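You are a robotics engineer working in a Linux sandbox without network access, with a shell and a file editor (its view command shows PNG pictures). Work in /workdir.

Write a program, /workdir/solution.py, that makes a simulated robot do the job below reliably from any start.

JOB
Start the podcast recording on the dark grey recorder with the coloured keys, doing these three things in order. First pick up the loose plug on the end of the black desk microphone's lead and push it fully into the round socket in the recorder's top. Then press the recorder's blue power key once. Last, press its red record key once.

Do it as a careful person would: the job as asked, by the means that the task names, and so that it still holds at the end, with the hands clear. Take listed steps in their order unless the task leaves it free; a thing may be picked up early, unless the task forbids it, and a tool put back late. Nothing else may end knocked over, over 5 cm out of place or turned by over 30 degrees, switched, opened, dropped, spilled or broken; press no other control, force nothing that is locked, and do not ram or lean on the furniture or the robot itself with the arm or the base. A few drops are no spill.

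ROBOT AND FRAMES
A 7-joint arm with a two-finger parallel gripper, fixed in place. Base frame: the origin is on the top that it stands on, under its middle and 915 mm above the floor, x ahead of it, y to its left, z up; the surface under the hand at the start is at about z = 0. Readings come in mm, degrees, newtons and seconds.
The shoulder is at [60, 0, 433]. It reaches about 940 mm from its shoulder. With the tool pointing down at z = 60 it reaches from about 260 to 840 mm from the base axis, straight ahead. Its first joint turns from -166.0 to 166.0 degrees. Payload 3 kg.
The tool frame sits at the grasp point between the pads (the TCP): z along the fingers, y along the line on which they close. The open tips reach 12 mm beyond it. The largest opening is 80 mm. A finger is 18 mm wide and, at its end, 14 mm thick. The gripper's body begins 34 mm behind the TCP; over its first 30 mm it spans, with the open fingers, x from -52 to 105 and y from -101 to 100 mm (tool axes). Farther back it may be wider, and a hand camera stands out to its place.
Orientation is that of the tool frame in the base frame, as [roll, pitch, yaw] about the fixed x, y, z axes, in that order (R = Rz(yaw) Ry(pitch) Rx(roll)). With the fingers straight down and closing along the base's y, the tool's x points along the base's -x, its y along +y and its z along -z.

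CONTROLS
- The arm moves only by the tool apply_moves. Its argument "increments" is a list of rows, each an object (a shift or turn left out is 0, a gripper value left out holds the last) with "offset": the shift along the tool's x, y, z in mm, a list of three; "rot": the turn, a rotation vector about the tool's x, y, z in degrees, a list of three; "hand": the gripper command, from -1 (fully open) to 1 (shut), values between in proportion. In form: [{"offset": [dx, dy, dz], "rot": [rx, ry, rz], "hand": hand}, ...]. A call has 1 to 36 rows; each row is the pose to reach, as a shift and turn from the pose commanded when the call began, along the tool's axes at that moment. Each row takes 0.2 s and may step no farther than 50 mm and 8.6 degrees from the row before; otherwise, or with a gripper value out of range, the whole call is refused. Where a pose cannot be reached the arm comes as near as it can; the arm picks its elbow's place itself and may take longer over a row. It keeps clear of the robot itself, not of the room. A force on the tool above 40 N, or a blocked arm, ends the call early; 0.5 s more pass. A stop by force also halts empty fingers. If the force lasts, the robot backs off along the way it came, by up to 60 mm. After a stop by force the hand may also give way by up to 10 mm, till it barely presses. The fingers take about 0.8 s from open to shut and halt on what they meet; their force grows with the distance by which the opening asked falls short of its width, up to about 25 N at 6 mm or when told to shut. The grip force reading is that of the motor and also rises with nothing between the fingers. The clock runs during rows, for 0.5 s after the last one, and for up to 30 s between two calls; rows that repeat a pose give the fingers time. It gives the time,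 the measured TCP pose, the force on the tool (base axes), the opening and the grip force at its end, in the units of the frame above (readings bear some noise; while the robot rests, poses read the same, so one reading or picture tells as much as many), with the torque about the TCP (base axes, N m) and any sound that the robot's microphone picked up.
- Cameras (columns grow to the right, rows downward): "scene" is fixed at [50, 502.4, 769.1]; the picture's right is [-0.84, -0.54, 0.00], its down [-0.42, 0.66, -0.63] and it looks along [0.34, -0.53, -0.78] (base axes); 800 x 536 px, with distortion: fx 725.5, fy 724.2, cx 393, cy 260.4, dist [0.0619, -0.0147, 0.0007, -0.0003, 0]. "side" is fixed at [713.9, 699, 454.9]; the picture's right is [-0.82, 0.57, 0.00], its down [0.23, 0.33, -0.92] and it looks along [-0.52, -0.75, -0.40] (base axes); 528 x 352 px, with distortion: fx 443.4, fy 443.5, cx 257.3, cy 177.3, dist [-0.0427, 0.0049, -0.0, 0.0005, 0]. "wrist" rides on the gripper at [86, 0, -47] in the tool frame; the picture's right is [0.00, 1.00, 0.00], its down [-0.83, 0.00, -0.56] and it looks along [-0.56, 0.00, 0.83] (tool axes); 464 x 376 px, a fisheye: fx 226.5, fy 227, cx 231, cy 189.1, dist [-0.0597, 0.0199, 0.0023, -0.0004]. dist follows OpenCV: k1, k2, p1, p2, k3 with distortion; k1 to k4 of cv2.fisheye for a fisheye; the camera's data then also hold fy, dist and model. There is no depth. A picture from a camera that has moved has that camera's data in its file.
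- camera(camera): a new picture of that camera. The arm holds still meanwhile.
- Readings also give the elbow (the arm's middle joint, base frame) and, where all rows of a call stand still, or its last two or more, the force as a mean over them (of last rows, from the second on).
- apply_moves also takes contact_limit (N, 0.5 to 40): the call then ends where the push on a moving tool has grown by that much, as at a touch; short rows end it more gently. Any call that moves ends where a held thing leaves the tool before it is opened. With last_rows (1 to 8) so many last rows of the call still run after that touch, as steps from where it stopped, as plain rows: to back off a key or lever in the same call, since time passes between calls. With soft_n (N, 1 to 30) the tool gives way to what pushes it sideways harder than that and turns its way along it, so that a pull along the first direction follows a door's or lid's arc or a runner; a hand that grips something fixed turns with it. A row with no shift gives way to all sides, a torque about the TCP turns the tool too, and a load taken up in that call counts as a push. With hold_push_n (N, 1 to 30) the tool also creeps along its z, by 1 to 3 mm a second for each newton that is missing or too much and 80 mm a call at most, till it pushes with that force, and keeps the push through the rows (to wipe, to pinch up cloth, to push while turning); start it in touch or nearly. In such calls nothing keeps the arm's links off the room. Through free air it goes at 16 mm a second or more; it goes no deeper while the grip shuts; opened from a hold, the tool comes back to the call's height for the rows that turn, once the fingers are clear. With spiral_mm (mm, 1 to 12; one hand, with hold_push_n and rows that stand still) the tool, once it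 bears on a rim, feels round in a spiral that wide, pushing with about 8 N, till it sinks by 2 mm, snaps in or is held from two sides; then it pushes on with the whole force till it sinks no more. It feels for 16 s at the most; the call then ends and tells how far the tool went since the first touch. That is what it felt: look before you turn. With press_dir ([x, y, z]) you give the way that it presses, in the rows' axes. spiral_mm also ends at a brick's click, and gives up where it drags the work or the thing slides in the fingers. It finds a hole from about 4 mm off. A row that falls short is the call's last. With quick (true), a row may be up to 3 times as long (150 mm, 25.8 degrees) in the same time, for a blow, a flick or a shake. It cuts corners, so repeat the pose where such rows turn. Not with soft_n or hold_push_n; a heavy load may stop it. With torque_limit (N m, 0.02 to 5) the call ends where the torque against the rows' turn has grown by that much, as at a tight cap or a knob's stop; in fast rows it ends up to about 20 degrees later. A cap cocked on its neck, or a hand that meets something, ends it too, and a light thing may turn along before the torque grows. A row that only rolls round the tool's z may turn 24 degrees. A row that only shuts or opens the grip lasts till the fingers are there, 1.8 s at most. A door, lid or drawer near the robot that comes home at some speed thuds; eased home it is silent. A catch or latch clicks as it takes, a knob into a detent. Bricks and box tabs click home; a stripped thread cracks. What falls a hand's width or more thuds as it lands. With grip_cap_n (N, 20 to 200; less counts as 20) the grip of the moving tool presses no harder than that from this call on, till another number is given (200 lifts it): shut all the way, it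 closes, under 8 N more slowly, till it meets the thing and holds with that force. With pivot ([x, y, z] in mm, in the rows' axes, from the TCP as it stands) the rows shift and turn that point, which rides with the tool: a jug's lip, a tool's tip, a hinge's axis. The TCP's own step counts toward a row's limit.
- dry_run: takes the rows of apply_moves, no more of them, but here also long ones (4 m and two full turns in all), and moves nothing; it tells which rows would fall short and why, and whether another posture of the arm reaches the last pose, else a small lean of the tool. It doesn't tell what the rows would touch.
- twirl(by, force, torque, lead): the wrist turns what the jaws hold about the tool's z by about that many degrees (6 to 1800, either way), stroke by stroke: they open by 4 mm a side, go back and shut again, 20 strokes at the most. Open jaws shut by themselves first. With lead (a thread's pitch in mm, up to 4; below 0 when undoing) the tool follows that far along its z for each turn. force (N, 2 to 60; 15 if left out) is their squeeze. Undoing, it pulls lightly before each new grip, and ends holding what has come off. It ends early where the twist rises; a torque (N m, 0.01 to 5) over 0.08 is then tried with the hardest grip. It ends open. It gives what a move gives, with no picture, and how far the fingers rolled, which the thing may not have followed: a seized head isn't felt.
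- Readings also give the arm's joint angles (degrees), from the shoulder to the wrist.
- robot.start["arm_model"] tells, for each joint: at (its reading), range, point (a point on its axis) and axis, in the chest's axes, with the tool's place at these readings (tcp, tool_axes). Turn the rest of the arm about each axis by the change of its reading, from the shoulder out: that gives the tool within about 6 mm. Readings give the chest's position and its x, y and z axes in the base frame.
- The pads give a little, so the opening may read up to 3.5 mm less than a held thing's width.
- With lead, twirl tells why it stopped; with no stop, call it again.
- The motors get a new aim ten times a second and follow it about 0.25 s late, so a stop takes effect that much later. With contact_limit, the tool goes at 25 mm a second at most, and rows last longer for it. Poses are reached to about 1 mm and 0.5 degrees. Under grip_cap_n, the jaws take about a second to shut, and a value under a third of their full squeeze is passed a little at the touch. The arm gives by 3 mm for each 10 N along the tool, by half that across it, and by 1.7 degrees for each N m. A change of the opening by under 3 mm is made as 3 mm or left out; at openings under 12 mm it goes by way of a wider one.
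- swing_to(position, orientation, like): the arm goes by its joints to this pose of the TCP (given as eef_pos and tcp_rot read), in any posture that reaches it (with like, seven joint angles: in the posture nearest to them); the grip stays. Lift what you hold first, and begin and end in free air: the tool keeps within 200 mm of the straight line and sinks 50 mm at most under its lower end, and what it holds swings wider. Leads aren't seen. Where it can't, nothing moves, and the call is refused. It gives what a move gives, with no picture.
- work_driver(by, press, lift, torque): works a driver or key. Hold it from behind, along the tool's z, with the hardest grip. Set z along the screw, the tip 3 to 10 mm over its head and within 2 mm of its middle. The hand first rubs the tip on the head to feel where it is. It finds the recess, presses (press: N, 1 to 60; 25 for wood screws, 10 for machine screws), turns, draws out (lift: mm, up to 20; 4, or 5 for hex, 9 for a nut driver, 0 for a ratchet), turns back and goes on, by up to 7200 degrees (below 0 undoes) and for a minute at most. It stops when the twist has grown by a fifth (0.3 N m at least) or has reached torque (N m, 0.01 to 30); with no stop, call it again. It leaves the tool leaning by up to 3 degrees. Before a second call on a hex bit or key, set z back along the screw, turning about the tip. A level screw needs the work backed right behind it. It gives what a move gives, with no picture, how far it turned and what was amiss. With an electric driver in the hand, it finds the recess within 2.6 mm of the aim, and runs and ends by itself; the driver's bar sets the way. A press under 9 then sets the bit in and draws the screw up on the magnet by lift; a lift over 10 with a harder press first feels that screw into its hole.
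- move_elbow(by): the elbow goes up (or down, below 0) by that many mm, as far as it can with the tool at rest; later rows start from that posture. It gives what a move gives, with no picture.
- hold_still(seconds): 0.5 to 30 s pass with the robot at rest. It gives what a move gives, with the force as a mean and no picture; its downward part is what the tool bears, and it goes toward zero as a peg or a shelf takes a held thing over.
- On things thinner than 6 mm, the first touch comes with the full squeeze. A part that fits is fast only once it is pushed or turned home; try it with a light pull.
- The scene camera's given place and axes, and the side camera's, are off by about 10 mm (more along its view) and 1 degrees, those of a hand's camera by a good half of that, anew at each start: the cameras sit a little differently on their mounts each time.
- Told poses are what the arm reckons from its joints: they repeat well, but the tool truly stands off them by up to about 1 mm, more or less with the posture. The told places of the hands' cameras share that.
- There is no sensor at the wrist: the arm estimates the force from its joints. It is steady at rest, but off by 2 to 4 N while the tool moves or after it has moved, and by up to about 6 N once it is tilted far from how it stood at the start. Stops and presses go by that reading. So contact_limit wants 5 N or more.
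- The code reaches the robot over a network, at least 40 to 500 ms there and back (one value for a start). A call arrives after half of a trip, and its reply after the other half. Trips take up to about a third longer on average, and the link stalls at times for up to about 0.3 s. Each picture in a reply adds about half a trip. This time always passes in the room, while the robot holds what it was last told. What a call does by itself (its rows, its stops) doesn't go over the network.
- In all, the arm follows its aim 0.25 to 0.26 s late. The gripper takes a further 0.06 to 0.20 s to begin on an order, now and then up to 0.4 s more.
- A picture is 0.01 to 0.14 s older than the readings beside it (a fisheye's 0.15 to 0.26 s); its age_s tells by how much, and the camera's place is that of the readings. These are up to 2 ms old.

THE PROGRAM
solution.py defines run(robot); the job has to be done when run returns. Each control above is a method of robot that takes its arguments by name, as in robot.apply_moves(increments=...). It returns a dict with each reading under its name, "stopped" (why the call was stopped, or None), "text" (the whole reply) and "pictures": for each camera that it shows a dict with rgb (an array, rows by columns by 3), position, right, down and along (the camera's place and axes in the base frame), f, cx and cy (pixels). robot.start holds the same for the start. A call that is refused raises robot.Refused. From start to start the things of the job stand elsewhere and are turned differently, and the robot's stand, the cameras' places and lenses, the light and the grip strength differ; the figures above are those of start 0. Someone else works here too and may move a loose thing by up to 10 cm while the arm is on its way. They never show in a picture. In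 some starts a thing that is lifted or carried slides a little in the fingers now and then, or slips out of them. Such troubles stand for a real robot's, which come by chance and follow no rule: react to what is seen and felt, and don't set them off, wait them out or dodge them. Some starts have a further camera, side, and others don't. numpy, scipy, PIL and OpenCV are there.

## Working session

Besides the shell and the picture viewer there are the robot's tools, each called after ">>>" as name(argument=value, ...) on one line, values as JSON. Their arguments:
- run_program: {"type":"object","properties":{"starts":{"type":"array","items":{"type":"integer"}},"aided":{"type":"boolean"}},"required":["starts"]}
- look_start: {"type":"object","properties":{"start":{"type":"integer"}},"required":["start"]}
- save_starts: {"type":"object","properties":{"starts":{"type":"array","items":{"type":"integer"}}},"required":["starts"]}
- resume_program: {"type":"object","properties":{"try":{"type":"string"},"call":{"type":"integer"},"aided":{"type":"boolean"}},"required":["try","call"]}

Start 0 reads:
time_s: 0.0
eef_pos: [409.2, -85.1, 250.5]
tcp_rot: [179.9, 0.0, -180.0]
force: [0.0, 0.0, 0.0]
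ft_torque: [0.0, 0.0, 0.0]
gripper_width: 79.9
finger_force: 0.0
joint angles: [-13.0, -11.2, -0.8, 163.4, -0.2, 27.7, -13.6]
elbow: [79.1, -6.1, 759.0]
chest position: [0.0, -0.0, 433.1]
chest axes: [[1.0, 0.0, 0.0], [0.0, 1.0, 0.0], [0.0, 0.0, 1.0]]
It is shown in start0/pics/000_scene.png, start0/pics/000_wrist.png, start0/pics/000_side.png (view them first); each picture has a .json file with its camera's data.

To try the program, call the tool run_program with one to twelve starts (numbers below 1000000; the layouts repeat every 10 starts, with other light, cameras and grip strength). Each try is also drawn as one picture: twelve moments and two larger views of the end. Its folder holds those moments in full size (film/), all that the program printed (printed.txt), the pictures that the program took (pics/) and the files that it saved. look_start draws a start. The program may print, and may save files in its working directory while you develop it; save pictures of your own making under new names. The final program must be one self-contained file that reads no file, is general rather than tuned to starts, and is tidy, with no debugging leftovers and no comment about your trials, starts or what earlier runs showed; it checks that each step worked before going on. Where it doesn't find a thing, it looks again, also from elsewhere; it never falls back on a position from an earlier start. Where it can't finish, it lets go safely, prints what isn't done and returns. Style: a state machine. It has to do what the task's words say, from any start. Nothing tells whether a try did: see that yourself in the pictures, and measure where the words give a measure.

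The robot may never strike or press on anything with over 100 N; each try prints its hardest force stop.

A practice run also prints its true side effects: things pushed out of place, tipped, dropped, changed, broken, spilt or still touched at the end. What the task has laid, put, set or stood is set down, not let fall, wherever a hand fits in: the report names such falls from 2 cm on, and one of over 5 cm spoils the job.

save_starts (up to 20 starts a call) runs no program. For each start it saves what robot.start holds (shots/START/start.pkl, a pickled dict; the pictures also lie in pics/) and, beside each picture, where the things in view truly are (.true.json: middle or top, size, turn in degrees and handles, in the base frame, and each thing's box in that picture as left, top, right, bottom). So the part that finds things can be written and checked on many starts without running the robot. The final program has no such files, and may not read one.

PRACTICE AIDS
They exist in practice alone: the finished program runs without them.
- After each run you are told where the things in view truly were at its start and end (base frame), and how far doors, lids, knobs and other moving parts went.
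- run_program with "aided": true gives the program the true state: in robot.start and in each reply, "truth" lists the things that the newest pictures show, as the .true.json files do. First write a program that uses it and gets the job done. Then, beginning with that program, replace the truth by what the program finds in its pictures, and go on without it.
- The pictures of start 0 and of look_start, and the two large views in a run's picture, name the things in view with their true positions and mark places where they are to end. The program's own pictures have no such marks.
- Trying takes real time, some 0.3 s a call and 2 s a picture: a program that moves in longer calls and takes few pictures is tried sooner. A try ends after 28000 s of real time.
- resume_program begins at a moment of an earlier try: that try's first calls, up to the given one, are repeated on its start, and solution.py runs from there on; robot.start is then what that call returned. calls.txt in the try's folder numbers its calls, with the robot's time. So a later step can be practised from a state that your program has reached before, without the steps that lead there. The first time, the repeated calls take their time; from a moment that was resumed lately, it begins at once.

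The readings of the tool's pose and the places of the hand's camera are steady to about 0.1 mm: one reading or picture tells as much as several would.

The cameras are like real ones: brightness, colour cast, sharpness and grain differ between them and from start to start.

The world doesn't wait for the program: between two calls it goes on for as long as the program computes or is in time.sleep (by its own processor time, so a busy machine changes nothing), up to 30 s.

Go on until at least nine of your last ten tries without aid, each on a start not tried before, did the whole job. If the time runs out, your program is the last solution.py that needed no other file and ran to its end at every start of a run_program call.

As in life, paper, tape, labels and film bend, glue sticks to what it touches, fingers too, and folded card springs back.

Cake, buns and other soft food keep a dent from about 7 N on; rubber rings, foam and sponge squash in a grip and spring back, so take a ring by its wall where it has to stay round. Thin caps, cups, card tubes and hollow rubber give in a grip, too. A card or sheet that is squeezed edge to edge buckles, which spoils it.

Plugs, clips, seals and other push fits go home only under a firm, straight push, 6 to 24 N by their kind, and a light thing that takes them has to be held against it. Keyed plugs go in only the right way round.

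```bash
cd /workdir; ls -laR . | head -50; cat start0/pics/*.json; nproc; python3 -c "import cv2, scipy, numpy; print(cv2.__version__, scipy.__version__, numpy.__version__)"
```

```text
.:
total 16
drwxr-xr-x  4 agent agent 4096 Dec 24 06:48 .
drwxr-xr-x 22 root  root  4096 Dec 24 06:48 ..
drwxr-xr-x  2 agent agent 4096 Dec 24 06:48 pics
drwxr-xr-x  3 agent agent 4096 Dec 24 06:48 start0

./pics:
total 8
drwxr-xr-x 2 agent agent 4096 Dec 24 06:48 .
drwxr-xr-x 4 agent agent 4096 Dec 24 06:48 ..

./start0:
total 12
drwxr-xr-x 3 agent agent 4096 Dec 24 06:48 .
drwxr-xr-x 4 agent agent 4096 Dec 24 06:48 ..
drwxr-xr-x 2 agent agent 4096 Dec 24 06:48 pics

./start0/pics:
total 1152
drwxr-xr-x 2 agent agent   4096 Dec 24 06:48 .
drwxr-xr-x 3 agent agent   4096 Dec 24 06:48 ..
-rw-r--r-- 1 agent agent    272 Jan  1  1970 000_scene.json
-rw-r--r-- 1 agent agent 653313 Jan  1  1970 000_scene.png
-rw-r--r-- 1 agent agent    271 Jan  1  1970 000_side.json
-rw-r--r-- 1 agent agent 238630 Jan  1  1970 000_side.png
-rw-r--r-- 1 agent agent    269 Jan  1  1970 000_wrist.json
-rw-r--r-- 1 agent agent 259333 Jan  1  1970 000_wrist.png
{"position": [50.0, 502.4, 769.1], "right": [-0.844, -0.5363, 0.0], "down": [-0.4182, 0.6582, -0.6261], "along": [0.3357, -0.5284, -0.7798], "f": 725.5, "cx": 393.0, "cy": 260.4, "fy": 724.2, "dist": [0.0619, -0.0147, 0.0007, -0.0003, 0], "model": "radial", "age_s": 0.05}{"position": [713.9, 699.0, 454.9], "right": [-0.8214, 0.5703, 0.0], "down": [0.2265, 0.3263, -0.9177], "along": [-0.5234, -0.7538, -0.3972], "f": 443.4, "cx": 257.3, "cy": 177.3, "fy": 443.5, "dist": [-0.0427, 0.0049, -0.0, 0.0005, 0], "model": "radial", "age_s": 0.066}{"position": [323.3, -85.7, 297.8], "right": [0.0001, 1.0, 0.0006], "down": [0.8281, -0.0004, 0.5605], "along": [0.5605, 0.0004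, -0.8281], "f": 226.5, "cx": 231.0, "cy": 189.1, "fy": 227.0, "dist": [-0.0597, 0.0199, 0.0023, -0.0004], "model": "fisheye", "age_s": 0.198}2
4.12.0 1.16.1 2.3.5
```

View /workdir/start0/pics/000_scene.png

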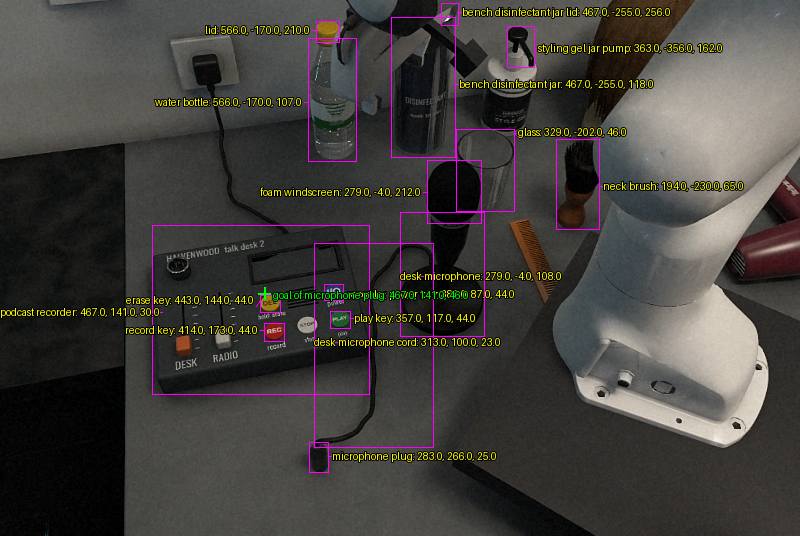

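View /workdir/start0/pics/000_wrist.png

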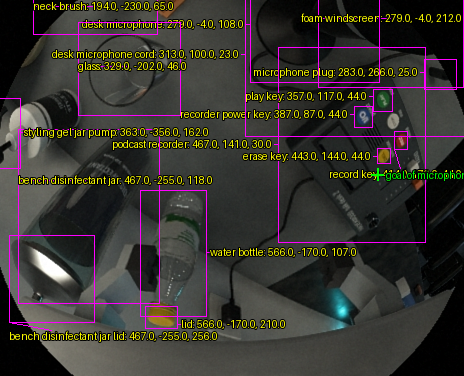

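View /workdir/start0/pics/000_side.png

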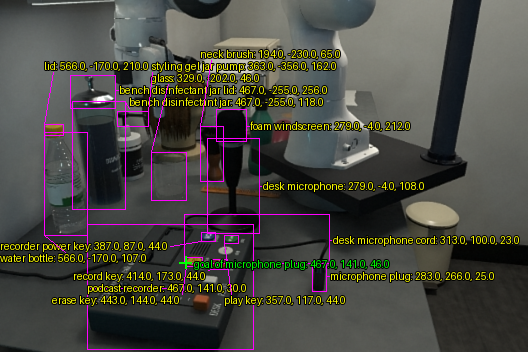

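>>> save_starts(starts=[0,1,2,3,4,5,6,7,8,9,10,11,12,13,14,15,16,17,18,19])

```text
shots/0: start.pkl, pics/000_scene.true.json, pics/000_wrist.true.json, pics/000_side.true.json
shots/1: start.pkl, pics/000_scene.true.json, pics/000_wrist.true.json, pics/000_side.true.json
shots/2: start.pkl, pics/000_scene.true.json, pics/000_wrist.true.json, pics/000_side.true.json
shots/3: start.pkl, pics/000_scene.true.json, pics/000_wrist.true.json, pics/000_side.true.json
shots/4: start.pkl, pics/000_scene.true.json, pics/000_wrist.true.json, pics/000_side.true.json
shots/5: start.pkl, pics/000_scene.true.json, pics/000_wrist.true.json, pics/000_side.true.json
shots/6: start.pkl, pics/000_scene.true.json, pics/000_wrist.true.json, pics/000_side.true.json
shots/7: start.pkl, pics/000_scene.true.json, pics/000_wrist.true.json, pics/000_side.true.json
shots/8: start.pkl, pics/000_scene.true.json, pics/000_wrist.true.json, pics/000_side.true.json
shots/9: start.pkl, pics/000_scene.true.json, pics/000_wrist.true.json, pics/000_side.true.json
shots/10: start.pkl, pics/000_scene.true.json, pics/000_wrist.true.json, pics/000_side.true.json
shots/11: start.pkl, pics/000_scene.true.json, pics/000_wrist.true.json, pics/000_side.true.json
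shots/12: start.pkl, pics/000_scene.true.json, pics/000_wrist.true.json, pics/000_side.true.json
shots/13: start.pkl, pics/000_scene.true.json, pics/000_wrist.true.json, pics/000_side.true.json
shots/14: start.pkl, pics/000_scene.true.json, pics/000_wrist.true.json, pics/000_side.true.json
shots/15: start.pkl, pics/000_scene.true.json, pics/000_wrist.true.json, pics/000_side.true.json
shots/16: start.pkl, pics/000_scene.true.json, pics/000_wrist.true.json, pics/000_side.true.json
shots/17: start.pkl, pics/000_scene.true.json, pics/000_wrist.true.json, pics/000_side.true.json
shots/18: start.pkl, pics/000_scene.true.json, pics/000_wrist.true.json, pics/000_side.true.json
shots/19: start.pkl, pics/000_scene.true.json, pics/000_wrist.true.json, pics/000_side.true.json
```

```bash
cd /workdir; ls -R shots/0; cat shots/0/pics/000_scene.true.json; python3 -c "
import pickle
d=pickle.load(open('shots/0/start.pkl','rb'))
for k,v in d.items():
    if k=='pictures':
        for c,p in v.items(): print(c,{a:(b if a!='rgb' else b.shape) for a,b in p.items()})
    else: print(k,repr(v))
"
```

```text
shots/0:
pics
start.pkl

shots/0/pics:
000_scene.json
000_scene.png
000_scene.true.json
000_side.json
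000_side.png
000_side.true.json
000_wrist.json
000_wrist.png
000_wrist.true.json
{"time_s": 0.0, "things": [{"name": "microphone plug", "centre": [283.0, 266.0, 25.0], "size": [19.0, 19.0, 50.0], "yaw": 177.0, "tilt": 0, "foot_top_z": [0.0, 50.0], "box": [309, 442, 328, 472]}, {"name": "podcast recorder", "centre": [467.0, 141.0, 30.0], "size": [250.0, 190.0, 61.0], "yaw": -135.0, "tilt": 0, "foot_top_z": [0.0, 61.0], "box": [152, 225, 369, 394]}, {"name": "recorder power key", "centre": [387.0, 87.0, 44.0], "handles": [[387.0, 87.0, 46.0]], "moves": "slides", "axis": [0.0, 0.0, -1.0], "now": -0.0, "shut_open": [0.0, 2.0], "box": [324, 284, 343, 300]}, {"name": "record key", "centre": [414.0, 173.0, 44.0], "handles": [[414.0, 173.0, 46.0]], "moves": "slides", "axis": [0.0, 0.0, -1.0], "now": -0.0, "shut_open": [0.0, 2.0], "box": [264, 323, 284, 341]}, {"name": "foam windscreen", "centre": [279.0, -4.0, 212.0], "size": [58.0, 56.0, 50.0], "yaw": -135.0, "tilt": 0, "foot_top_z": [187.0, 237.0], "box": [427, 160, 481, 223]}, {"name": "bench disinfectant jar lid", "centre": [467.0, -255.0, 256.0], "size": [90.0, 90.0, 58.0], "yaw": -135.0, "tilt": 0, "foot_top_z": [227.0, 285.0], "handles": [[467.0, -255.0, 279.0]], "box": [441, 3, 458, 25]}, {"name": "lid", "centre": [566.0, -170.0, 210.0], "size": [32.0, 32.0, 13.0], "yaw": -135.0, "tilt": 0, "foot_top_z": [204.0, 217.0], "box": [316, 21, 339, 42]}, {"name": "desk microphone", "centre": [279.0, -4.0, 108.0], "size": [110.0, 110.0, 215.0], "yaw": -135.0, "tilt": 0, "foot_top_z": [0.0, 215.0], "box": [400, 212, 484, 336]}, {"name": "bench disinfectant jar", "centre": [467.0, -255.0, 118.0], "size": [84.0, 84.0, 235.0], "yaw": -135.0, "tilt": 0, "foot_top_z": [0.0, 235.0], "box": [391, 17, 455, 157]}, {"name": "water bottle",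 "centre": [566.0, -170.0, 107.0], "size": [64.0, 64.0, 213.0], "yaw": -135.0, "tilt": 0, "foot_top_z": [0.0, 213.0], "box": [308, 38, 356, 161]}, {"name": "glass", "centre": [329.0, -202.0, 46.0], "size": [80.0, 78.0, 92.0], "yaw": -135.0, "tilt": 0, "foot_top_z": [0.0, 92.0], "box": [456, 129, 514, 211]}, {"name": "styling gel jar pump", "centre": [363.0, -356.0, 162.0], "handles": [[371.0, -364.0, 170.0]], "moves": "slides", "axis": [0.0, 0.0, -1.0], "now": -0.0, "shut_open": [0.0, 14.0], "box": [507, 26, 534, 67]}, {"name": "play key", "centre": [357.0, 117.0, 44.0], "handles": [[357.0, 117.0, 46.0]], "moves": "slides", "axis": [0.0, 0.0, -1.0], "now": -0.0, "shut_open": [0.0, 2.0], "box": [330, 311, 350, 328]}, {"name": "desk microphone cord", "centre": [313.0, 100.0, 23.0], "corners": [[366.0, -51.0, 8.0], [282.0, 267.0, 58.0], [257.0, 252.0, 72.0], [331.0, -60.0, 6.0]], "top_z": 75.0, "box": [314, 243, 433, 447]}, {"name": "neck brush", "centre": [194.0, -230.0, 65.0], "size": [60.0, 58.0, 130.0], "yaw": -135.0, "tilt": 0, "foot_top_z": [0.0, 130.0], "box": [556, 139, 599, 229]}, {"name": "erase key", "centre": [443.0, 144.0, 44.0], "handles": [[443.0, 144.0, 46.0]], "moves": "slides", "axis": [0.0, 0.0, -1.0], "now": -0.0, "shut_open": [0.0, 2.0], "box": [260, 295, 280, 312]}]}stopped None
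text 'time_s: 0.0\neef_pos: [409.2, -85.1, 250.5]\ntcp_rot: [179.9, 0.0, -180.0]\nforce: [0.0, 0.0, 0.0]\nft_torque: [0.0, 0.0, 0.0]\ngripper_width: 79.9\nfinger_force: 0.0\njoint angles: [-13.0, -11.2, -0.8, 163.4, -0.2, 27.7, -13.6]\nelbow: [79.1, -6.1, 759.0]\nchest position: [0.0, -0.0, 433.1]\nchest axes: [[1.0, 0.0, 0.0], [0.0, 1.0, 0.0], [0.0, 0.0, 1.0]]'
time_s 0.0
eef_pos [409.2, -85.1, 250.5]
tcp_rot [179.9, 0.0, -180.0]
force [0.0, 0.0, 0.0]
ft_torque [0.0, 0.0, 0.0]
gripper_width 79.9
finger_force 0.0
joint angles [-13.0, -11.2, -0.8, 163.4, -0.2, 27.7, -13.6]
elbow [79.1, -6.1, 759.0]
chest position [0.0, -0.0, 433.1]
chest axes [[1.0, 0.0, 0.0], [0.0, 1.0, 0.0], [0.0, 0.0, 1.0]]
scene {'position': array([ 50. , 502.4, 769.1]), 'right': array([-0.844 , -0.5363,  0.    ]), 'down': array([-0.4182,  0.6582, -0.6261]), 'along': array([ 0.3357, -0.5284, -0.7798]), 'f': 725.5, 'cx': 393.0, 'cy': 260.4, 'fy': 724.2, 'dist': array([ 0.0619, -0.0147,  0.0007, -0.0003,  0.    ]), 'model': 'radial', 'age_s': 0.05, 'rgb': (536, 800, 3)}
wrist {'position': array([323.3, -85.7, 297.8]), 'right': array([1.e-04, 1.e+00, 6.e-04]), 'down': array([ 8.281e-01, -4.000e-04,  5.605e-01]), 'along': array([ 5.605e-01,  4.000e-04, -8.281e-01]), 'f': 226.5, 'cx': 231.0, 'cy': 189.1, 'fy': 227.0, 'dist': array([-0.0597,  0.0199,  0.0023, -0.0004]), 'model': 'fisheye', 'age_s': 0.198, 'rgb': (376, 464, 3)}
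side {'position': array([713.9, 699. , 454.9]), 'right': array([-0.8214,  0.5703,  0.    ]), 'down': array([ 0.2265,  0.3263, -0.9177]), 'along': array([-0.5234, -0.7538, -0.3972]), 'f': 443.4, 'cx': 257.3, 'cy': 177.3, 'fy': 443.5, 'dist': array([-0.0427,  0.0049, -0.    ,  0.0005,  0.    ]), 'model': 'radial', 'age_s': 0.066, 'rgb': (352, 528, 3)}
arm_model {'at': [-12.99, -11.16, -0.79, 163.43, -0.22, 27.75, -13.56], 'range': [[-164.0, 164.0], [-99.0, 99.0], [-164.0, 164.0], [6.0, 174.0], [-164.0, 164.0], [-33.0, 179.0], [-209.0, 119.0]], 'point': [[60.0, 0.0, 0.0], [60.0, 0.0, 0.0], [0.4, 13.7, 310.1], [79.0, -5.6, 326.0], [323.7, -64.6, 24.5], [323.7, -64.6, 24.5], [409.2, -85.2, -82.5]], 'axis': [[0.0, 0.0, 1.0], [0.2247, 0.9744, 0.0], [-0.1886, 0.0435, 0.9811], [0.2379, 0.9713, 0.0027], [0.4525, -0.1084, -0.8852], [0.2346, 0.9721, 0.0009], [-0.0001, 0.0009, -1.0]], 'slides': [False, False, False, False, False, False, False], 'tcp': [409.2, -85.1, -182.5], 'tool_axes': [[-1.0, 0.0001, 0.0001], [0.0001, 1.0, 0.0009], [-0.0001, 0.0009, -1.0]]}
```

```bash
cd /workdir; mkdir -p view; cat > lib0.py <<'E'
import pickle, json, numpy as np, cv2
def load(s):
    return pickle.load(open(f'/workdir/shots/{s}/start.pkl','rb'))
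def truth(s):
    T={}
    import glob
    for f in glob.glob(f'/workdir/shots/{s}/pics/*.true.json'):
        for t in json.load(open(f))['things']:
            T.setdefault(t['name'],t)
    return T
E
python3 -c "
from lib0 import *
for s in range(20):
    d=load(s);T=truth(s)
    print(s,d['eef_pos'],d['tcp_rot'],list(d['pictures']),d['pictures']['scene']['position'],d['pictures']['scene']['rgb'].shape,d['pictures']['scene']['f'],d['pictures']['wrist']['rgb'].shape,d['pictures']['wrist']['f'])
    for n,t in T.items():
        if s<10 or 'plug' in n or 'podcast' in n: print('    ',n,t['centre'],t.get('size'),t.get('yaw'),t.get('tilt'),t.get('top_z',''))
"
python3 -c "
from lib0 import *
for k in range(0,20,4):
    ims=[cv2.resize(load(s)['pictures']['scene']['rgb'],(800,536)) for s in range(k,k+4)]
    im=np.vstack([np.hstack(ims[:2]),np.hstack(ims[2:])])
    cv2.imwrite(f'view/sc{k}.png',im[...,::-1])
"
```

```text
0 [409.2, -85.1, 250.5] [179.9, 0.0, -180.0] ['scene', 'wrist', 'side'] [ 50.  502.4 769.1] (536, 800, 3) 725.5 (376, 464, 3) 226.5
     microphone plug [283.0, 266.0, 25.0] [19.0, 19.0, 50.0] 177.0 0 
     podcast recorder [467.0, 141.0, 30.0] [250.0, 190.0, 61.0] -135.0 0 
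     recorder power key [387.0, 87.0, 44.0] None None None 
     record key [414.0, 173.0, 44.0] None None None 
     foam windscreen [279.0, -4.0, 212.0] [58.0, 56.0, 50.0] -135.0 0 
     bench disinfectant jar lid [467.0, -255.0, 256.0] [90.0, 90.0, 58.0] -135.0 0 
     lid [566.0, -170.0, 210.0] [32.0, 32.0, 13.0] -135.0 0 
     desk microphone [279.0, -4.0, 108.0] [110.0, 110.0, 215.0] -135.0 0 
     bench disinfectant jar [467.0, -255.0, 118.0] [84.0, 84.0, 235.0] -135.0 0 
     water bottle [566.0, -170.0, 107.0] [64.0, 64.0, 213.0] -135.0 0 
     glass [329.0, -202.0, 46.0] [80.0, 78.0, 92.0] -135.0 0 
     styling gel jar pump [363.0, -356.0, 162.0] None None None 
     play key [357.0, 117.0, 44.0] None None None 
     desk microphone cord [313.0, 100.0, 23.0] None None None 75.0
     neck brush [194.0, -230.0, 65.0] [60.0, 58.0, 130.0] -135.0 0 
     erase key [443.0, 144.0, 44.0] None None None 
1 [480.9, -65.5, 302.6] [-180.0, 0.0, 180.0] ['scene', 'wrist', 'side'] [ 34.9 498.3 812.6] (536, 800, 3) 725.5 (376, 464, 3) 226.5
     microphone plug [254.0, 250.0, 26.0] [19.0, 19.0, 50.0] -165.0 4 
     podcast recorder [502.0, 106.0, 30.0] [250.0, 190.0, 61.0] -135.0 0 
     recorder power key [422.0, 52.0, 44.0] None None None 
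     record key [449.0, 138.0, 44.0] None None None 
     foam windscreen [315.0, -39.0, 212.0] [58.0, 56.0, 50.0] -135.0 0 
     lid [601.0, -205.0, 210.0] [32.0, 32.0, 13.0] -135.0 0 
     bench disinfectant jar lid [502.0, -290.0, 256.0] [90.0, 90.0, 58.0] -135.0 0 
     desk microphone [315.0, -39.0, 108.0] [110.0, 110.0, 215.0] -135.0 0 
     water bottle [601.0, -205.0, 107.0] [64.0, 64.0, 213.0] -135.0 0 
     bench disinfectant jar [502.0, -290.0, 118.0] [84.0, 84.0, 235.0] -135.0 0 
     play key [392.0, 81.0, 44.0] None None None 
     erase key [479.0, 108.0, 44.0] None None None 
     stop key [421.0, 110.0, 44.0] None None None 
     podcast recorder plug [769.0, -133.0, 130.0] [36.0, 40.0, 43.0] -135.0 90 
     glass [364.0, -237.0, 46.0] [80.0, 78.0, 92.0] -135.0 0 
     podcast recorder cord [679.0, -66.0, 20.0] None None None 100.0
2 [308.8, -131.9, 380.6] [-180.0, 0.0, 180.0] ['scene', 'wrist', 'side'] [453.2 786.9 582.2] (536, 800, 3) 725.5 (376, 464, 3) 226.5
     microphone plug [252.0, 213.0, 25.0] [19.0, 19.0, 50.0] 45.0 0 
     podcast recorder [467.0, 142.0, 30.0] [250.0, 190.0, 61.0] -135.0 0 
     recorder power key [387.0, 87.0, 44.0] None None None 
     record key [414.0, 173.0, 44.0] None None None 
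     foam windscreen [279.0, -3.0, 212.0] [58.0, 56.0, 50.0] -135.0 0 
     shop pomade tin [481.0, -212.0, 491.0] [71.0, 71.0, 22.0] -135.0 0 
     shop pomade tin lid [481.0, -212.0, 500.0] [71.0, 71.0, 10.0] -135.0 0 
     bench disinfectant jar lid [467.0, -254.0, 256.0] [90.0, 90.0, 58.0] -135.0 0 
     firm hold hairspray [389.0, -318.0, 574.0] [54.0, 54.0, 188.0] -135.0 0 
     green spray bottle trigger [107.0, -215.0, 190.0] None None None 
     mixing cup [283.0, -410.0, 505.0] [64.0, 62.0, 50.0] -135.0 0 
     lid [566.0, -170.0, 210.0] [32.0, 32.0, 13.0] -135.0 0 
     styling gel jar pump [363.0, -356.0, 162.0] None None None 
     desk microphone [279.0, -3.0, 108.0] [110.0, 110.0, 215.0] -135.0 0 
     neck brush [194.0, -230.0, 65.0] [60.0, 58.0, 130.0] -135.0 0 
     bench disinfectant jar [467.0, -254.0, 118.0] [84.0, 84.0, 235.0] -135.0 0 
3 [174.9, 343.6, 367.5] [-180.0, 0.0, -180.0] ['scene', 'wrist', 'side'] [-124.1  902.5  693. ] (536, 800, 3) 628.5 (376, 464, 3) 226.5
     microphone plug [56.0, 642.0, 27.0] [19.0, 19.0, 50.0] 174.0 13 
     podcast recorder [280.0, 530.0, 30.0] [250.0, 190.0, 61.0] -90.0 0 
     recorder power key [262.0, 435.0, 44.0] None None None 
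     record key [220.0, 515.0, 44.0] None None None 
     foam windscreen [250.0, 295.0, 212.0] [58.0, 56.0, 50.0] -90.0 0 
     desk microphone [250.0, 295.0, 108.0] [110.0, 110.0, 215.0] -90.0 0 
     play key [220.0, 435.0, 44.0] None None None 
     desk microphone cord [207.0, 476.0, 46.0] None None None 63.0
     stop key [220.0, 475.0, 44.0] None None None 
     erase key [262.0, 515.0, 44.0] None None None 
     green spray bottle trigger [278.0, 24.0, 190.0] None None None 
     shop pomade tin [540.0, 290.0, 491.0] [71.0, 71.0, 22.0] -90.0 0 
     shop pomade tin lid [540.0, 290.0, 500.0] [71.0, 71.0, 10.0] -90.0 0 
     radio fader [218.0, 575.0, 51.0] None None None 
     bench disinfectant jar lid [560.0, 250.0, 256.0] [90.0, 90.0, 58.0] -90.0 0 
     cutting comb [265.0, 150.0, 2.0] [190.0, 30.0, 4.0] 0.0 0 
4 [296.2, -158.6, 375.5] [179.9, -0.1, 179.9] ['scene', 'wrist', 'side'] [478.1 634.6 759.5] (536, 800, 3) 611.9 (376, 464, 3) 226.5
     microphone plug [288.0, 227.0, 25.0] [19.0, 19.0, 50.0] 50.0 0 
     podcast recorder [502.0, 106.0, 30.0] [250.0, 190.0, 61.0] -135.0 0 
     recorder power key [422.0, 52.0, 44.0] None None None 
     record key [449.0, 138.0, 44.0] None None None 
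     foam windscreen [315.0, -39.0, 212.0] [58.0, 56.0, 50.0] -135.0 0 
     green spray bottle trigger [143.0, -250.0, 190.0] None None None 
     shop pomade tin [516.0, -247.0, 491.0] [71.0, 71.0, 22.0] -135.0 0 
     bench disinfectant jar lid [502.0, -290.0, 256.0] [90.0, 90.0, 58.0] -135.0 0 
     desk microphone [315.0, -39.0, 108.0] [110.0, 110.0, 215.0] -135.0 0 
     neck brush [230.0, -265.0, 65.0] [60.0, 58.0, 130.0] -135.0 0 
     styling gel jar pump [399.0, -391.0, 162.0] None None None 
     lid [601.0, -205.0, 210.0] [32.0, 32.0, 13.0] -135.0 0 
     glass [364.0, -237.0, 46.0] [80.0, 78.0, 92.0] -135.0 0 
     bench disinfectant jar [502.0, -290.0, 118.0] [84.0, 84.0, 235.0] -135.0 0 
     green spray bottle [113.0, -237.0, 117.0] [86.0, 70.0, 234.0] 155.0 0 
     cutting comb [223.0, -152.0, 2.0] [190.0, 30.0, 4.0] -45.0 0 
5 [172.9, 458.0, 310.0] [180.0, 0.0, 180.0] ['scene', 'wrist', 'side'] [ 772.5 1114.5  927.4] (536, 800, 3) 725.5 (376, 464, 3) 226.5
     microphone plug [297.0, 409.0, 25.0] [19.0, 19.0, 50.0] 39.0 3 
     podcast recorder [643.0, 247.0, 30.0] [250.0, 190.0, 61.0] -135.0 0 
     recorder power key [564.0, 193.0, 44.0] None None None 
     record key [590.0, 279.0, 44.0] None None None 
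     desk microphone cord [418.0, 234.0, 34.0] None None None 70.0
6 [491.0, 156.1, 367.9] [180.0, 0.0, 180.0] ['scene', 'wrist', 'side'] [-240.2  722.5  863.8] (536, 800, 3) 725.5 (376, 464, 3) 226.5
     microphone plug [336.0, 211.0, 25.0] [19.0, 19.0, 50.0] 69.0 0 
     podcast recorder [431.0, 35.0, 30.0] [250.0, 190.0, 61.0] -135.0 0 
     recorder power key [351.0, -19.0, 44.0] None None None 
     record key [378.0, 67.0, 44.0] None None None 
     desk fader [451.0, 143.0, 51.0] None None None 
     radio fader [419.0, 111.0, 51.0] None None None 
     erase key [408.0, 37.0, 44.0] None None None 
     stop key [350.0, 39.0, 44.0] None None None 
     desk microphone cord [341.0, 17.0, 52.0] None None None 85.0
     foam windscreen [244.0, -110.0, 212.0] [58.0, 56.0, 50.0] -135.0 0 
     play key [322.0, 11.0, 44.0] None None None 
     disinfectant refill bottle [566.0, -212.0, 576.0] [72.0, 72.0, 192.0] -135.0 0 
7 [472.0, -112.5, 271.7] [180.0, 0.1, -179.9] ['scene', 'wrist', 'side'] [586.4 449.7 767.4] (536, 800, 3) 698.2 (376, 464, 3) 226.5
     microphone plug [240.0, 165.0, 25.0] [19.0, 19.0, 50.0] -167.0 0 
     podcast recorder [431.0, 35.0, 30.0] [250.0, 190.0, 61.0] -135.0 0 
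     recorder power key [351.0, -19.0, 44.0] None None None 
     record key [378.0, 67.0, 44.0] None None None 
     lid [530.0, -276.0, 210.0] [32.0, 32.0, 13.0] -135.0 0 
     foam windscreen [244.0, -110.0, 212.0] [58.0, 56.0, 50.0] -135.0 0 
     water bottle [530.0, -276.0, 107.0] [64.0, 64.0, 213.0] -135.0 0 
     bench disinfectant jar lid [431.0, -361.0, 256.0] [90.0, 90.0, 58.0] -135.0 0 
     podcast recorder plug [699.0, -204.0, 130.0] [36.0, 40.0, 43.0] -135.0 90 
     erase key [408.0, 38.0, 44.0] None None None 
     podcast recorder cord [608.0, -137.0, 20.0] None None None 100.0
     desk microphone [244.0, -110.0, 108.0] [110.0, 110.0, 215.0] -135.0 0 
     play key [322.0, 11.0, 44.0] None None None 
     stop key [350.0, 39.0, 44.0] None None None 
     shop pomade tin [446.0, -318.0, 491.0] [71.0, 71.0, 22.0] -135.0 0 
     bench disinfectant jar [431.0, -361.0, 118.0] [84.0, 84.0, 235.0] -135.0 0 
8 [357.2, 292.7, 340.4] [180.0, 0.0, 180.0] ['scene', 'wrist', 'side'] [-111.5  695.8  714.3] (536, 800, 3) 657.7 (376, 464, 3) 226.5
     microphone plug [64.0, 460.0, 25.0] [19.0, 19.0, 50.0] -1.0 3 
     podcast recorder [230.0, 330.0, 30.0] [250.0, 190.0, 61.0] -90.0 0 
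     recorder power key [212.0, 235.0, 44.0] None None None 
     record key [170.0, 315.0, 44.0] None None None 
     lid [520.0, 180.0, 210.0] [32.0, 32.0, 13.0] -90.0 0 
     foam windscreen [200.0, 95.0, 212.0] [58.0, 56.0, 50.0] -90.0 0 
     shop pomade tin [490.0, 90.0, 491.0] [71.0, 71.0, 22.0] -90.0 0 
     shop pomade tin lid [490.0, 90.0, 500.0] [71.0, 71.0, 10.0] -90.0 0 
     mirror light switch [586.0, 480.0, 285.0] None None None 
     bench disinfectant jar lid [510.0, 50.0, 256.0] [90.0, 90.0, 58.0] -90.0 0 
     podcast recorder plug [588.0, 350.0, 130.0] [36.0, 40.0, 43.0] -90.0 90 
     water bottle [520.0, 180.0, 107.0] [64.0, 64.0, 213.0] -90.0 0 
     erase key [212.0, 315.0, 44.0] None None None 
     desk microphone cord [182.0, 278.0, 46.0] None None None 70.0
     podcast recorder cord [477.0, 333.0, 20.0] None None None 100.0
     stop key [170.0, 275.0, 44.0] None None None 
9 [465.8, 132.8, 357.2] [-179.9, 0.1, -179.9] ['scene', 'wrist', 'side'] [355.8 568.9 632.9] (536, 800, 3) 725.5 (376, 464, 3) 226.5
     microphone plug [476.0, 99.0, 68.0] [19.0, 19.0, 50.0] -166.0 0 
     podcast recorder [431.0, 35.0, 30.0] [250.0, 190.0, 61.0] -135.0 0 
     recorder power key [351.0, -19.0, 44.0] None None None 
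     record key [378.0, 67.0, 44.0] None None None 
     desk fader [451.0, 143.0, 51.0] None None None 
     radio fader [419.0, 111.0, 51.0] None None None 
     erase key [408.0, 38.0, 44.0] None None None 
     stop key [350.0, 39.0, 44.0] None None None 
     foam windscreen [244.0, -110.0, 212.0] [58.0, 56.0, 50.0] -135.0 0 
     play key [322.0, 11.0, 44.0] None None None 
     desk microphone cord [406.0, -64.0, 55.0] None None None 118.0
     mirror light switch [789.0, -110.0, 285.0] None None None 
     disinfectant refill bottle [566.0, -212.0, 576.0] [72.0, 72.0, 192.0] -135.0 0 
     desk microphone [244.0, -110.0, 108.0] [110.0, 110.0, 215.0] -135.0 0 
     lid [530.0, -276.0, 210.0] [32.0, 32.0, 13.0] -135.0 0 
10 [437.3, 294.7, 346.5] [-180.0, 0.0, -179.9] ['scene', 'wrist', 'side'] [-41.6 363.1 795.1] (536, 800, 3) 725.5 (376, 464, 3) 226.5
     microphone plug [283.0, 266.0, 25.0] [19.0, 19.0, 50.0] 177.0 0 
     podcast recorder [467.0, 142.0, 30.0] [250.0, 190.0, 61.0] -135.0 0 
11 [371.8, 280.5, 355.9] [-180.0, 0.0, 180.0] ['scene', 'wrist', 'side'] [ 435.3 1093.1  770.8] (536, 800, 3) 725.5 (376, 464, 3) 226.5
     microphone plug [254.0, 250.0, 26.0] [19.0, 19.0, 50.0] -165.0 4 
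     podcast recorder [502.0, 106.0, 30.0] [250.0, 190.0, 61.0] -135.0 0 
12 [325.9, -81.5, 321.5] [180.0, 0.0, 180.0] ['scene', 'wrist', 'side'] [-153.8  541.6  625.8] (536, 800, 3) 725.5 (376, 464, 3) 226.5
     microphone plug [252.0, 213.0, 25.0] [19.0, 19.0, 50.0] 45.0 0 
     podcast recorder [467.0, 141.0, 30.0] [250.0, 190.0, 61.0] -135.0 0 
13 [-31.7, 486.2, 352.7] [-179.9, 0.1, -179.9] ['scene', 'wrist', 'side'] [-173.5  804.3  744.1] (536, 800, 3) 649.0 (376, 464, 3) 226.5
     microphone plug [56.0, 642.0, 27.0] [19.0, 19.0, 50.0] 174.0 13 
     podcast recorder [280.0, 530.0, 30.0] [250.0, 190.0, 61.0] -90.0 0 
14 [320.0, 364.2, 323.0] [-179.9, 0.0, -179.9] ['scene', 'wrist', 'side'] [968.4 256.  588.1] (536, 800, 3) 663.3 (376, 464, 3) 226.5
     microphone plug [288.0, 227.0, 25.0] [19.0, 19.0, 50.0] 51.0 0 
     podcast recorder [502.0, 106.0, 30.0] [250.0, 190.0, 61.0] -135.0 0 
15 [256.4, 343.5, 297.9] [-180.0, 0.0, -180.0] ['scene', 'wrist', 'side'] [836.1 827.6 646.7] (536, 800, 3) 725.5 (376, 464, 3) 226.5
     microphone plug [297.0, 409.0, 25.0] [19.0, 19.0, 50.0] 39.0 3 
     podcast recorder [643.0, 248.0, 30.0] [250.0, 190.0, 61.0] -135.0 0 
16 [486.4, 54.8, 275.9] [-180.0, 0.1, -179.9] ['scene', 'wrist', 'side'] [-208.2  428.5  582.9] (536, 800, 3) 725.5 (376, 464, 3) 226.5
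     microphone plug [336.0, 211.0, 25.0] [19.0, 19.0, 50.0] 69.0 0 
     podcast recorder [431.0, 35.0, 30.0] [250.0, 190.0, 61.0] -135.0 0 
     podcast recorder cord [608.0, -137.0, 20.0] None None None 100.0
     podcast recorder plug [699.0, -204.0, 130.0] [36.0, 40.0, 43.0] -135.0 90 
17 [457.2, 213.8, 344.7] [179.9, 0.1, 180.0] ['scene', 'wrist', 'side'] [-38.7 398.3 790.1] (536, 800, 3) 725.5 (376, 464, 3) 226.5
     microphone plug [240.0, 165.0, 25.0] [19.0, 19.0, 50.0] -167.0 0 
     podcast recorder [431.0, 35.0, 30.0] [250.0, 190.0, 61.0] -135.0 0 
18 [5.7, 545.9, 322.6] [-179.9, 0.0, -179.8] ['scene', 'wrist', 'side'] [282.6 826.5 702. ] (536, 800, 3) 725.5 (376, 464, 3) 226.5
     microphone plug [64.0, 460.0, 25.0] [19.0, 19.0, 50.0] -1.0 3 
     podcast recorder [230.0, 330.0, 30.0] [250.0, 190.0, 61.0] -90.0 0 
19 [292.7, -164.9, 355.1] [180.0, 0.0, -180.0] ['scene', 'wrist', 'side'] [684.6 412.5 658.4] (536, 800, 3) 625.2 (376, 464, 3) 226.5
     microphone plug [476.0, 99.0, 68.0] [19.0, 19.0, 50.0] -166.0 0 
     podcast recorder [431.0, 35.0, 30.0] [250.0, 190.0, 61.0] -135.0 0 
```

View /workdir/view/sc0.png

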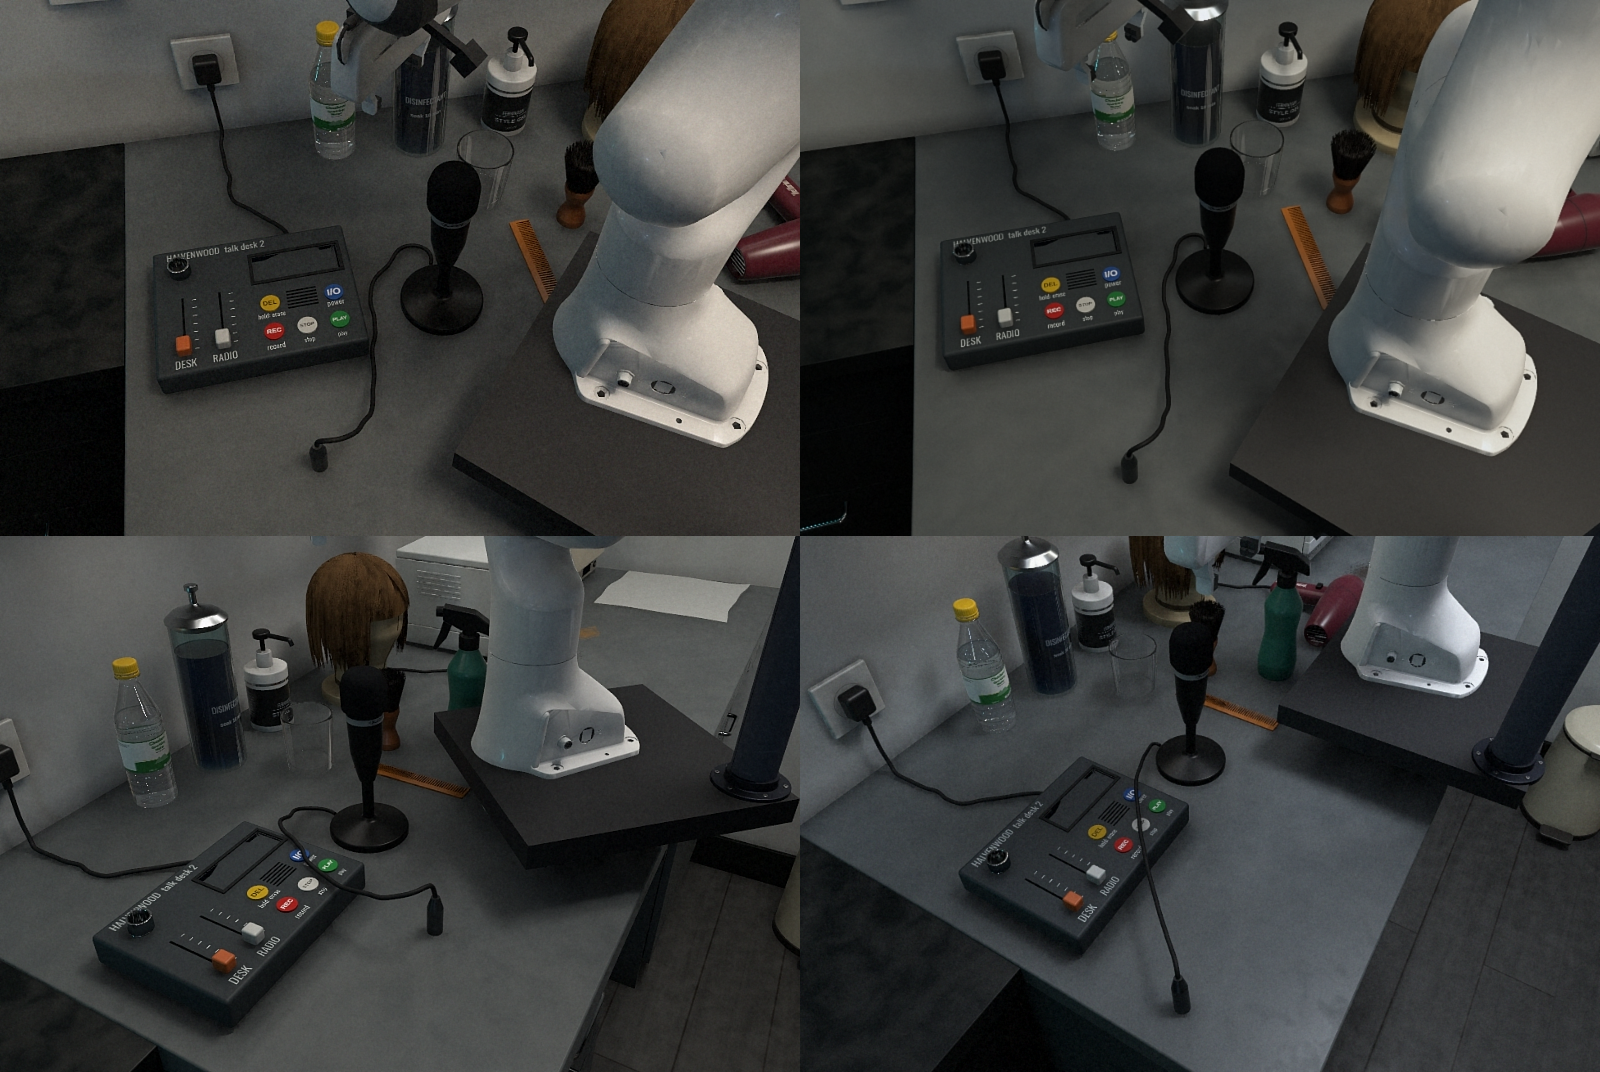

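View /workdir/view/sc4.png

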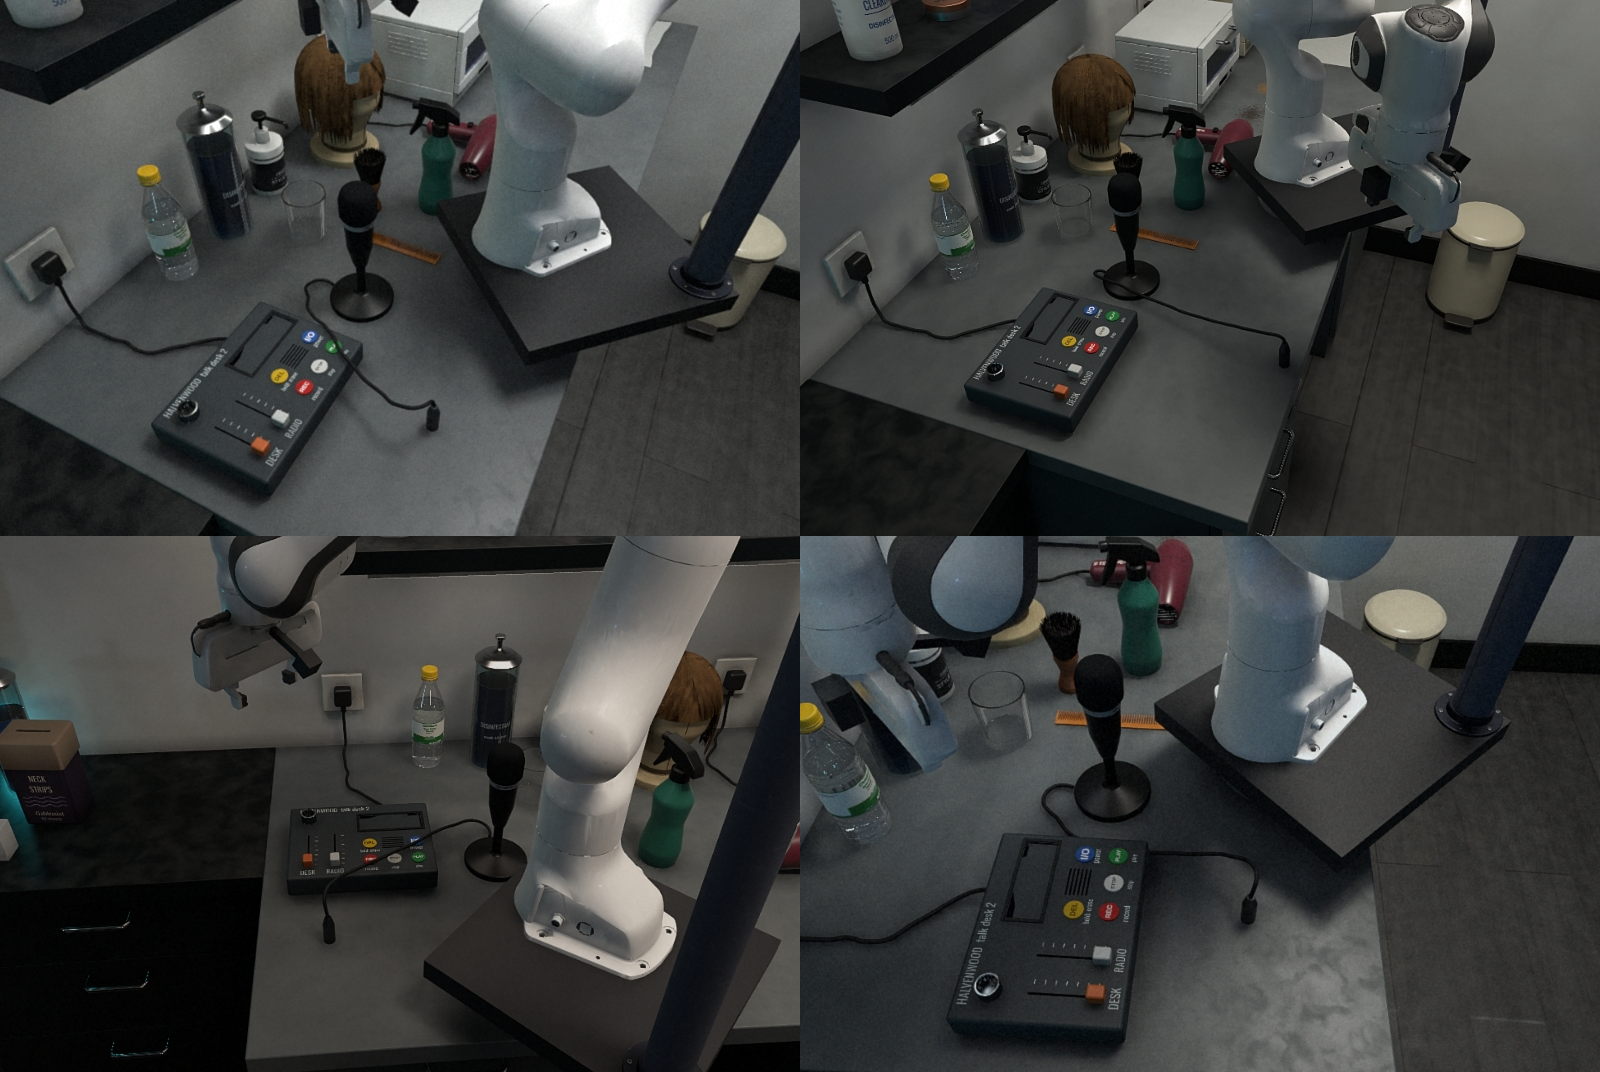

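View /workdir/view/sc8.png

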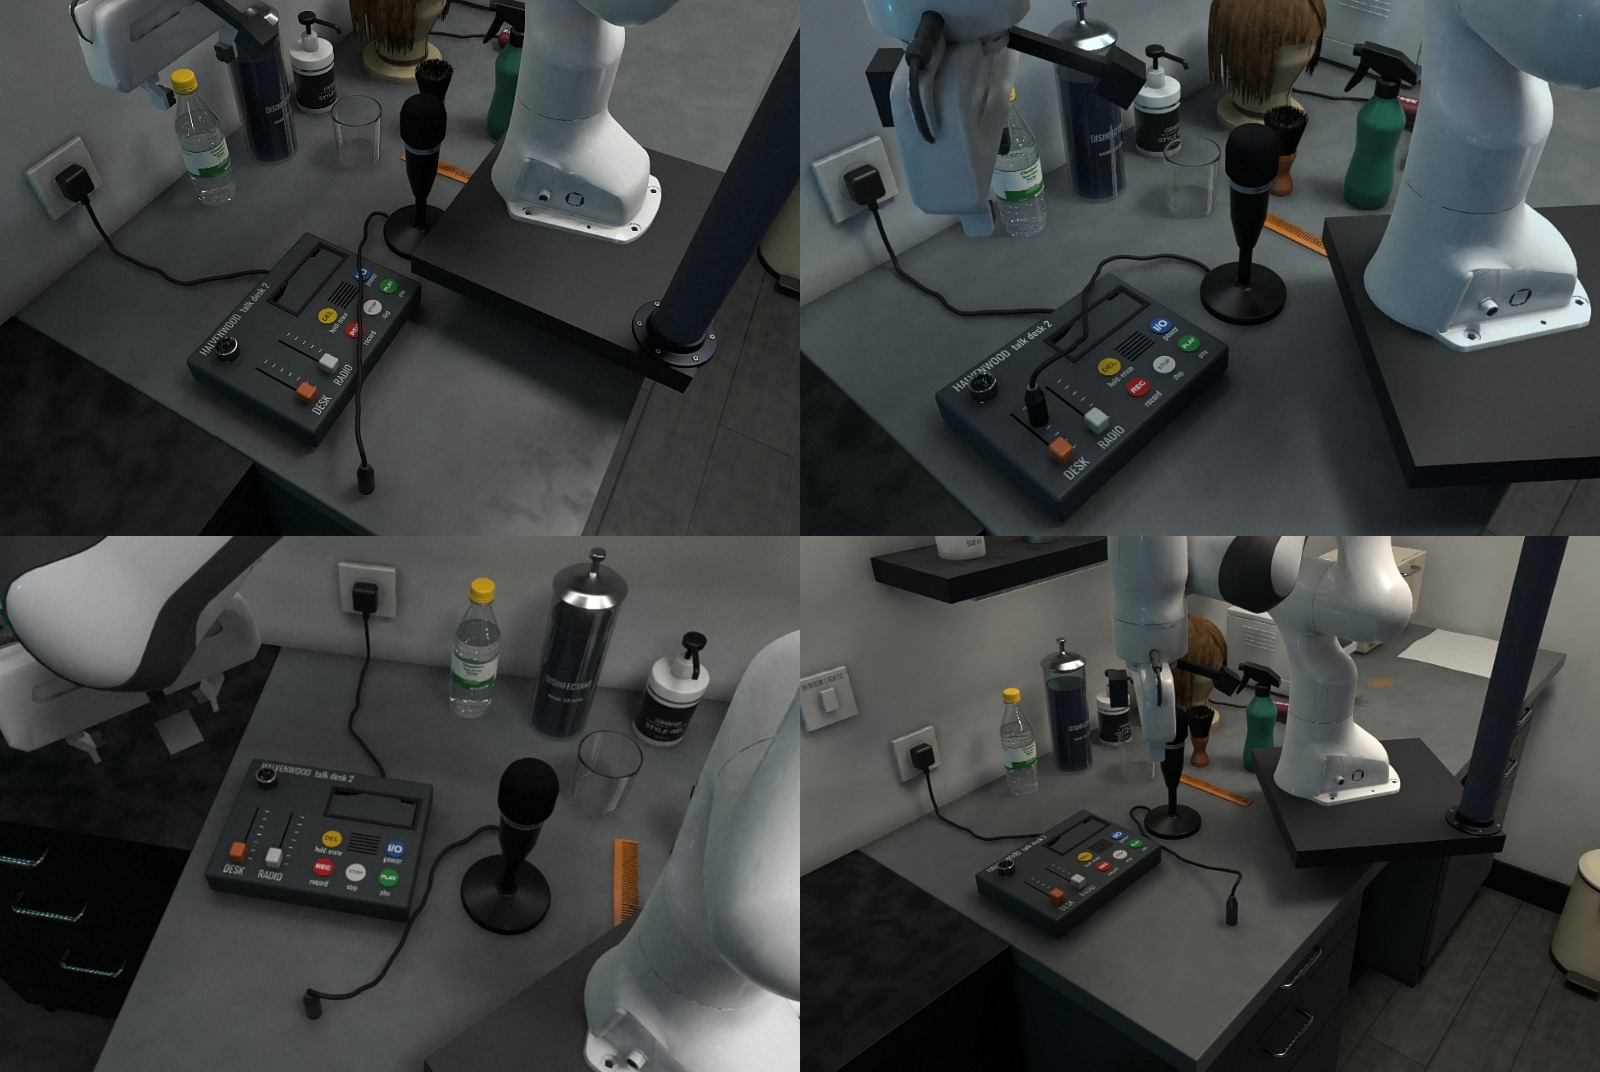

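```bash
cd /workdir; cat > camlib.py <<'E'
import numpy as np, cv2
def project(p,P):
    P=np.atleast_2d(np.asarray(P,float))
    R=np.array([p['right'],p['down'],p['along']])
    c=(P-p['position'])@R.T
    d=p['dist']
    if p['model']=='fisheye':
        r=np.hypot(c[:,0],c[:,1]);th=np.arctan2(r,c[:,2])
        td=th*(1+d[0]*th**2+d[1]*th**4+d[2]*th**6+d[3]*th**8)
        s=td/np.maximum(r,1e-9)
        x=c[:,0]*s;y=c[:,1]*s
    else:
        a=c[:,0]/c[:,2];b=c[:,1]/c[:,2];r2=a*a+b*b
        k=1+d[0]*r2+d[1]*r2**2+d[4]*r2**3
        x=a*k+2*d[2]*a*b+d[3]*(r2+2*a*a);y=b*k+d[2]*(r2+2*b*b)+2*d[3]*a*b
    return np.c_[p['f']*x+p['cx'],p['fy']*y+p['cy']]
E
python3 -c "
from lib0 import *
from camlib import *
tiles=[];t2=[]
for s in range(20):
    d=load(s);T=truth(s);p=d['pictures']['scene']
    u,v=project(p,T['microphone plug']['centre'])[0]
    im=cv2.getRectSubPix(p['rgb'],(64,64),(float(u),float(v-8)))
    im=(255*(im/255.)**0.6).astype(np.uint8)
    tiles.append(cv2.resize(im,(320,320),interpolation=cv2.INTER_CUBIC))
im=np.vstack([np.hstack(tiles[i:i+5]) for i in range(0,20,5)])
cv2.imwrite('view/plugs.png',im[...,::-1])
ims=[load(s)['pictures']['wrist']['rgb'] for s in range(12)]
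im=np.vstack([np.hstack(ims[i:i+4]) for i in range(0,12,4)])
cv2.imwrite('view/wr.png',im[...,::-1])
ims=[load(s)['pictures']['side']['rgb'] for s in range(12)]
im=np.vstack([np.hstack(ims[i:i+3]) for i in range(0,12,3)])
cv2.imwrite('view/side.png',im[...,::-1])
"
```

```text
(no output)
```

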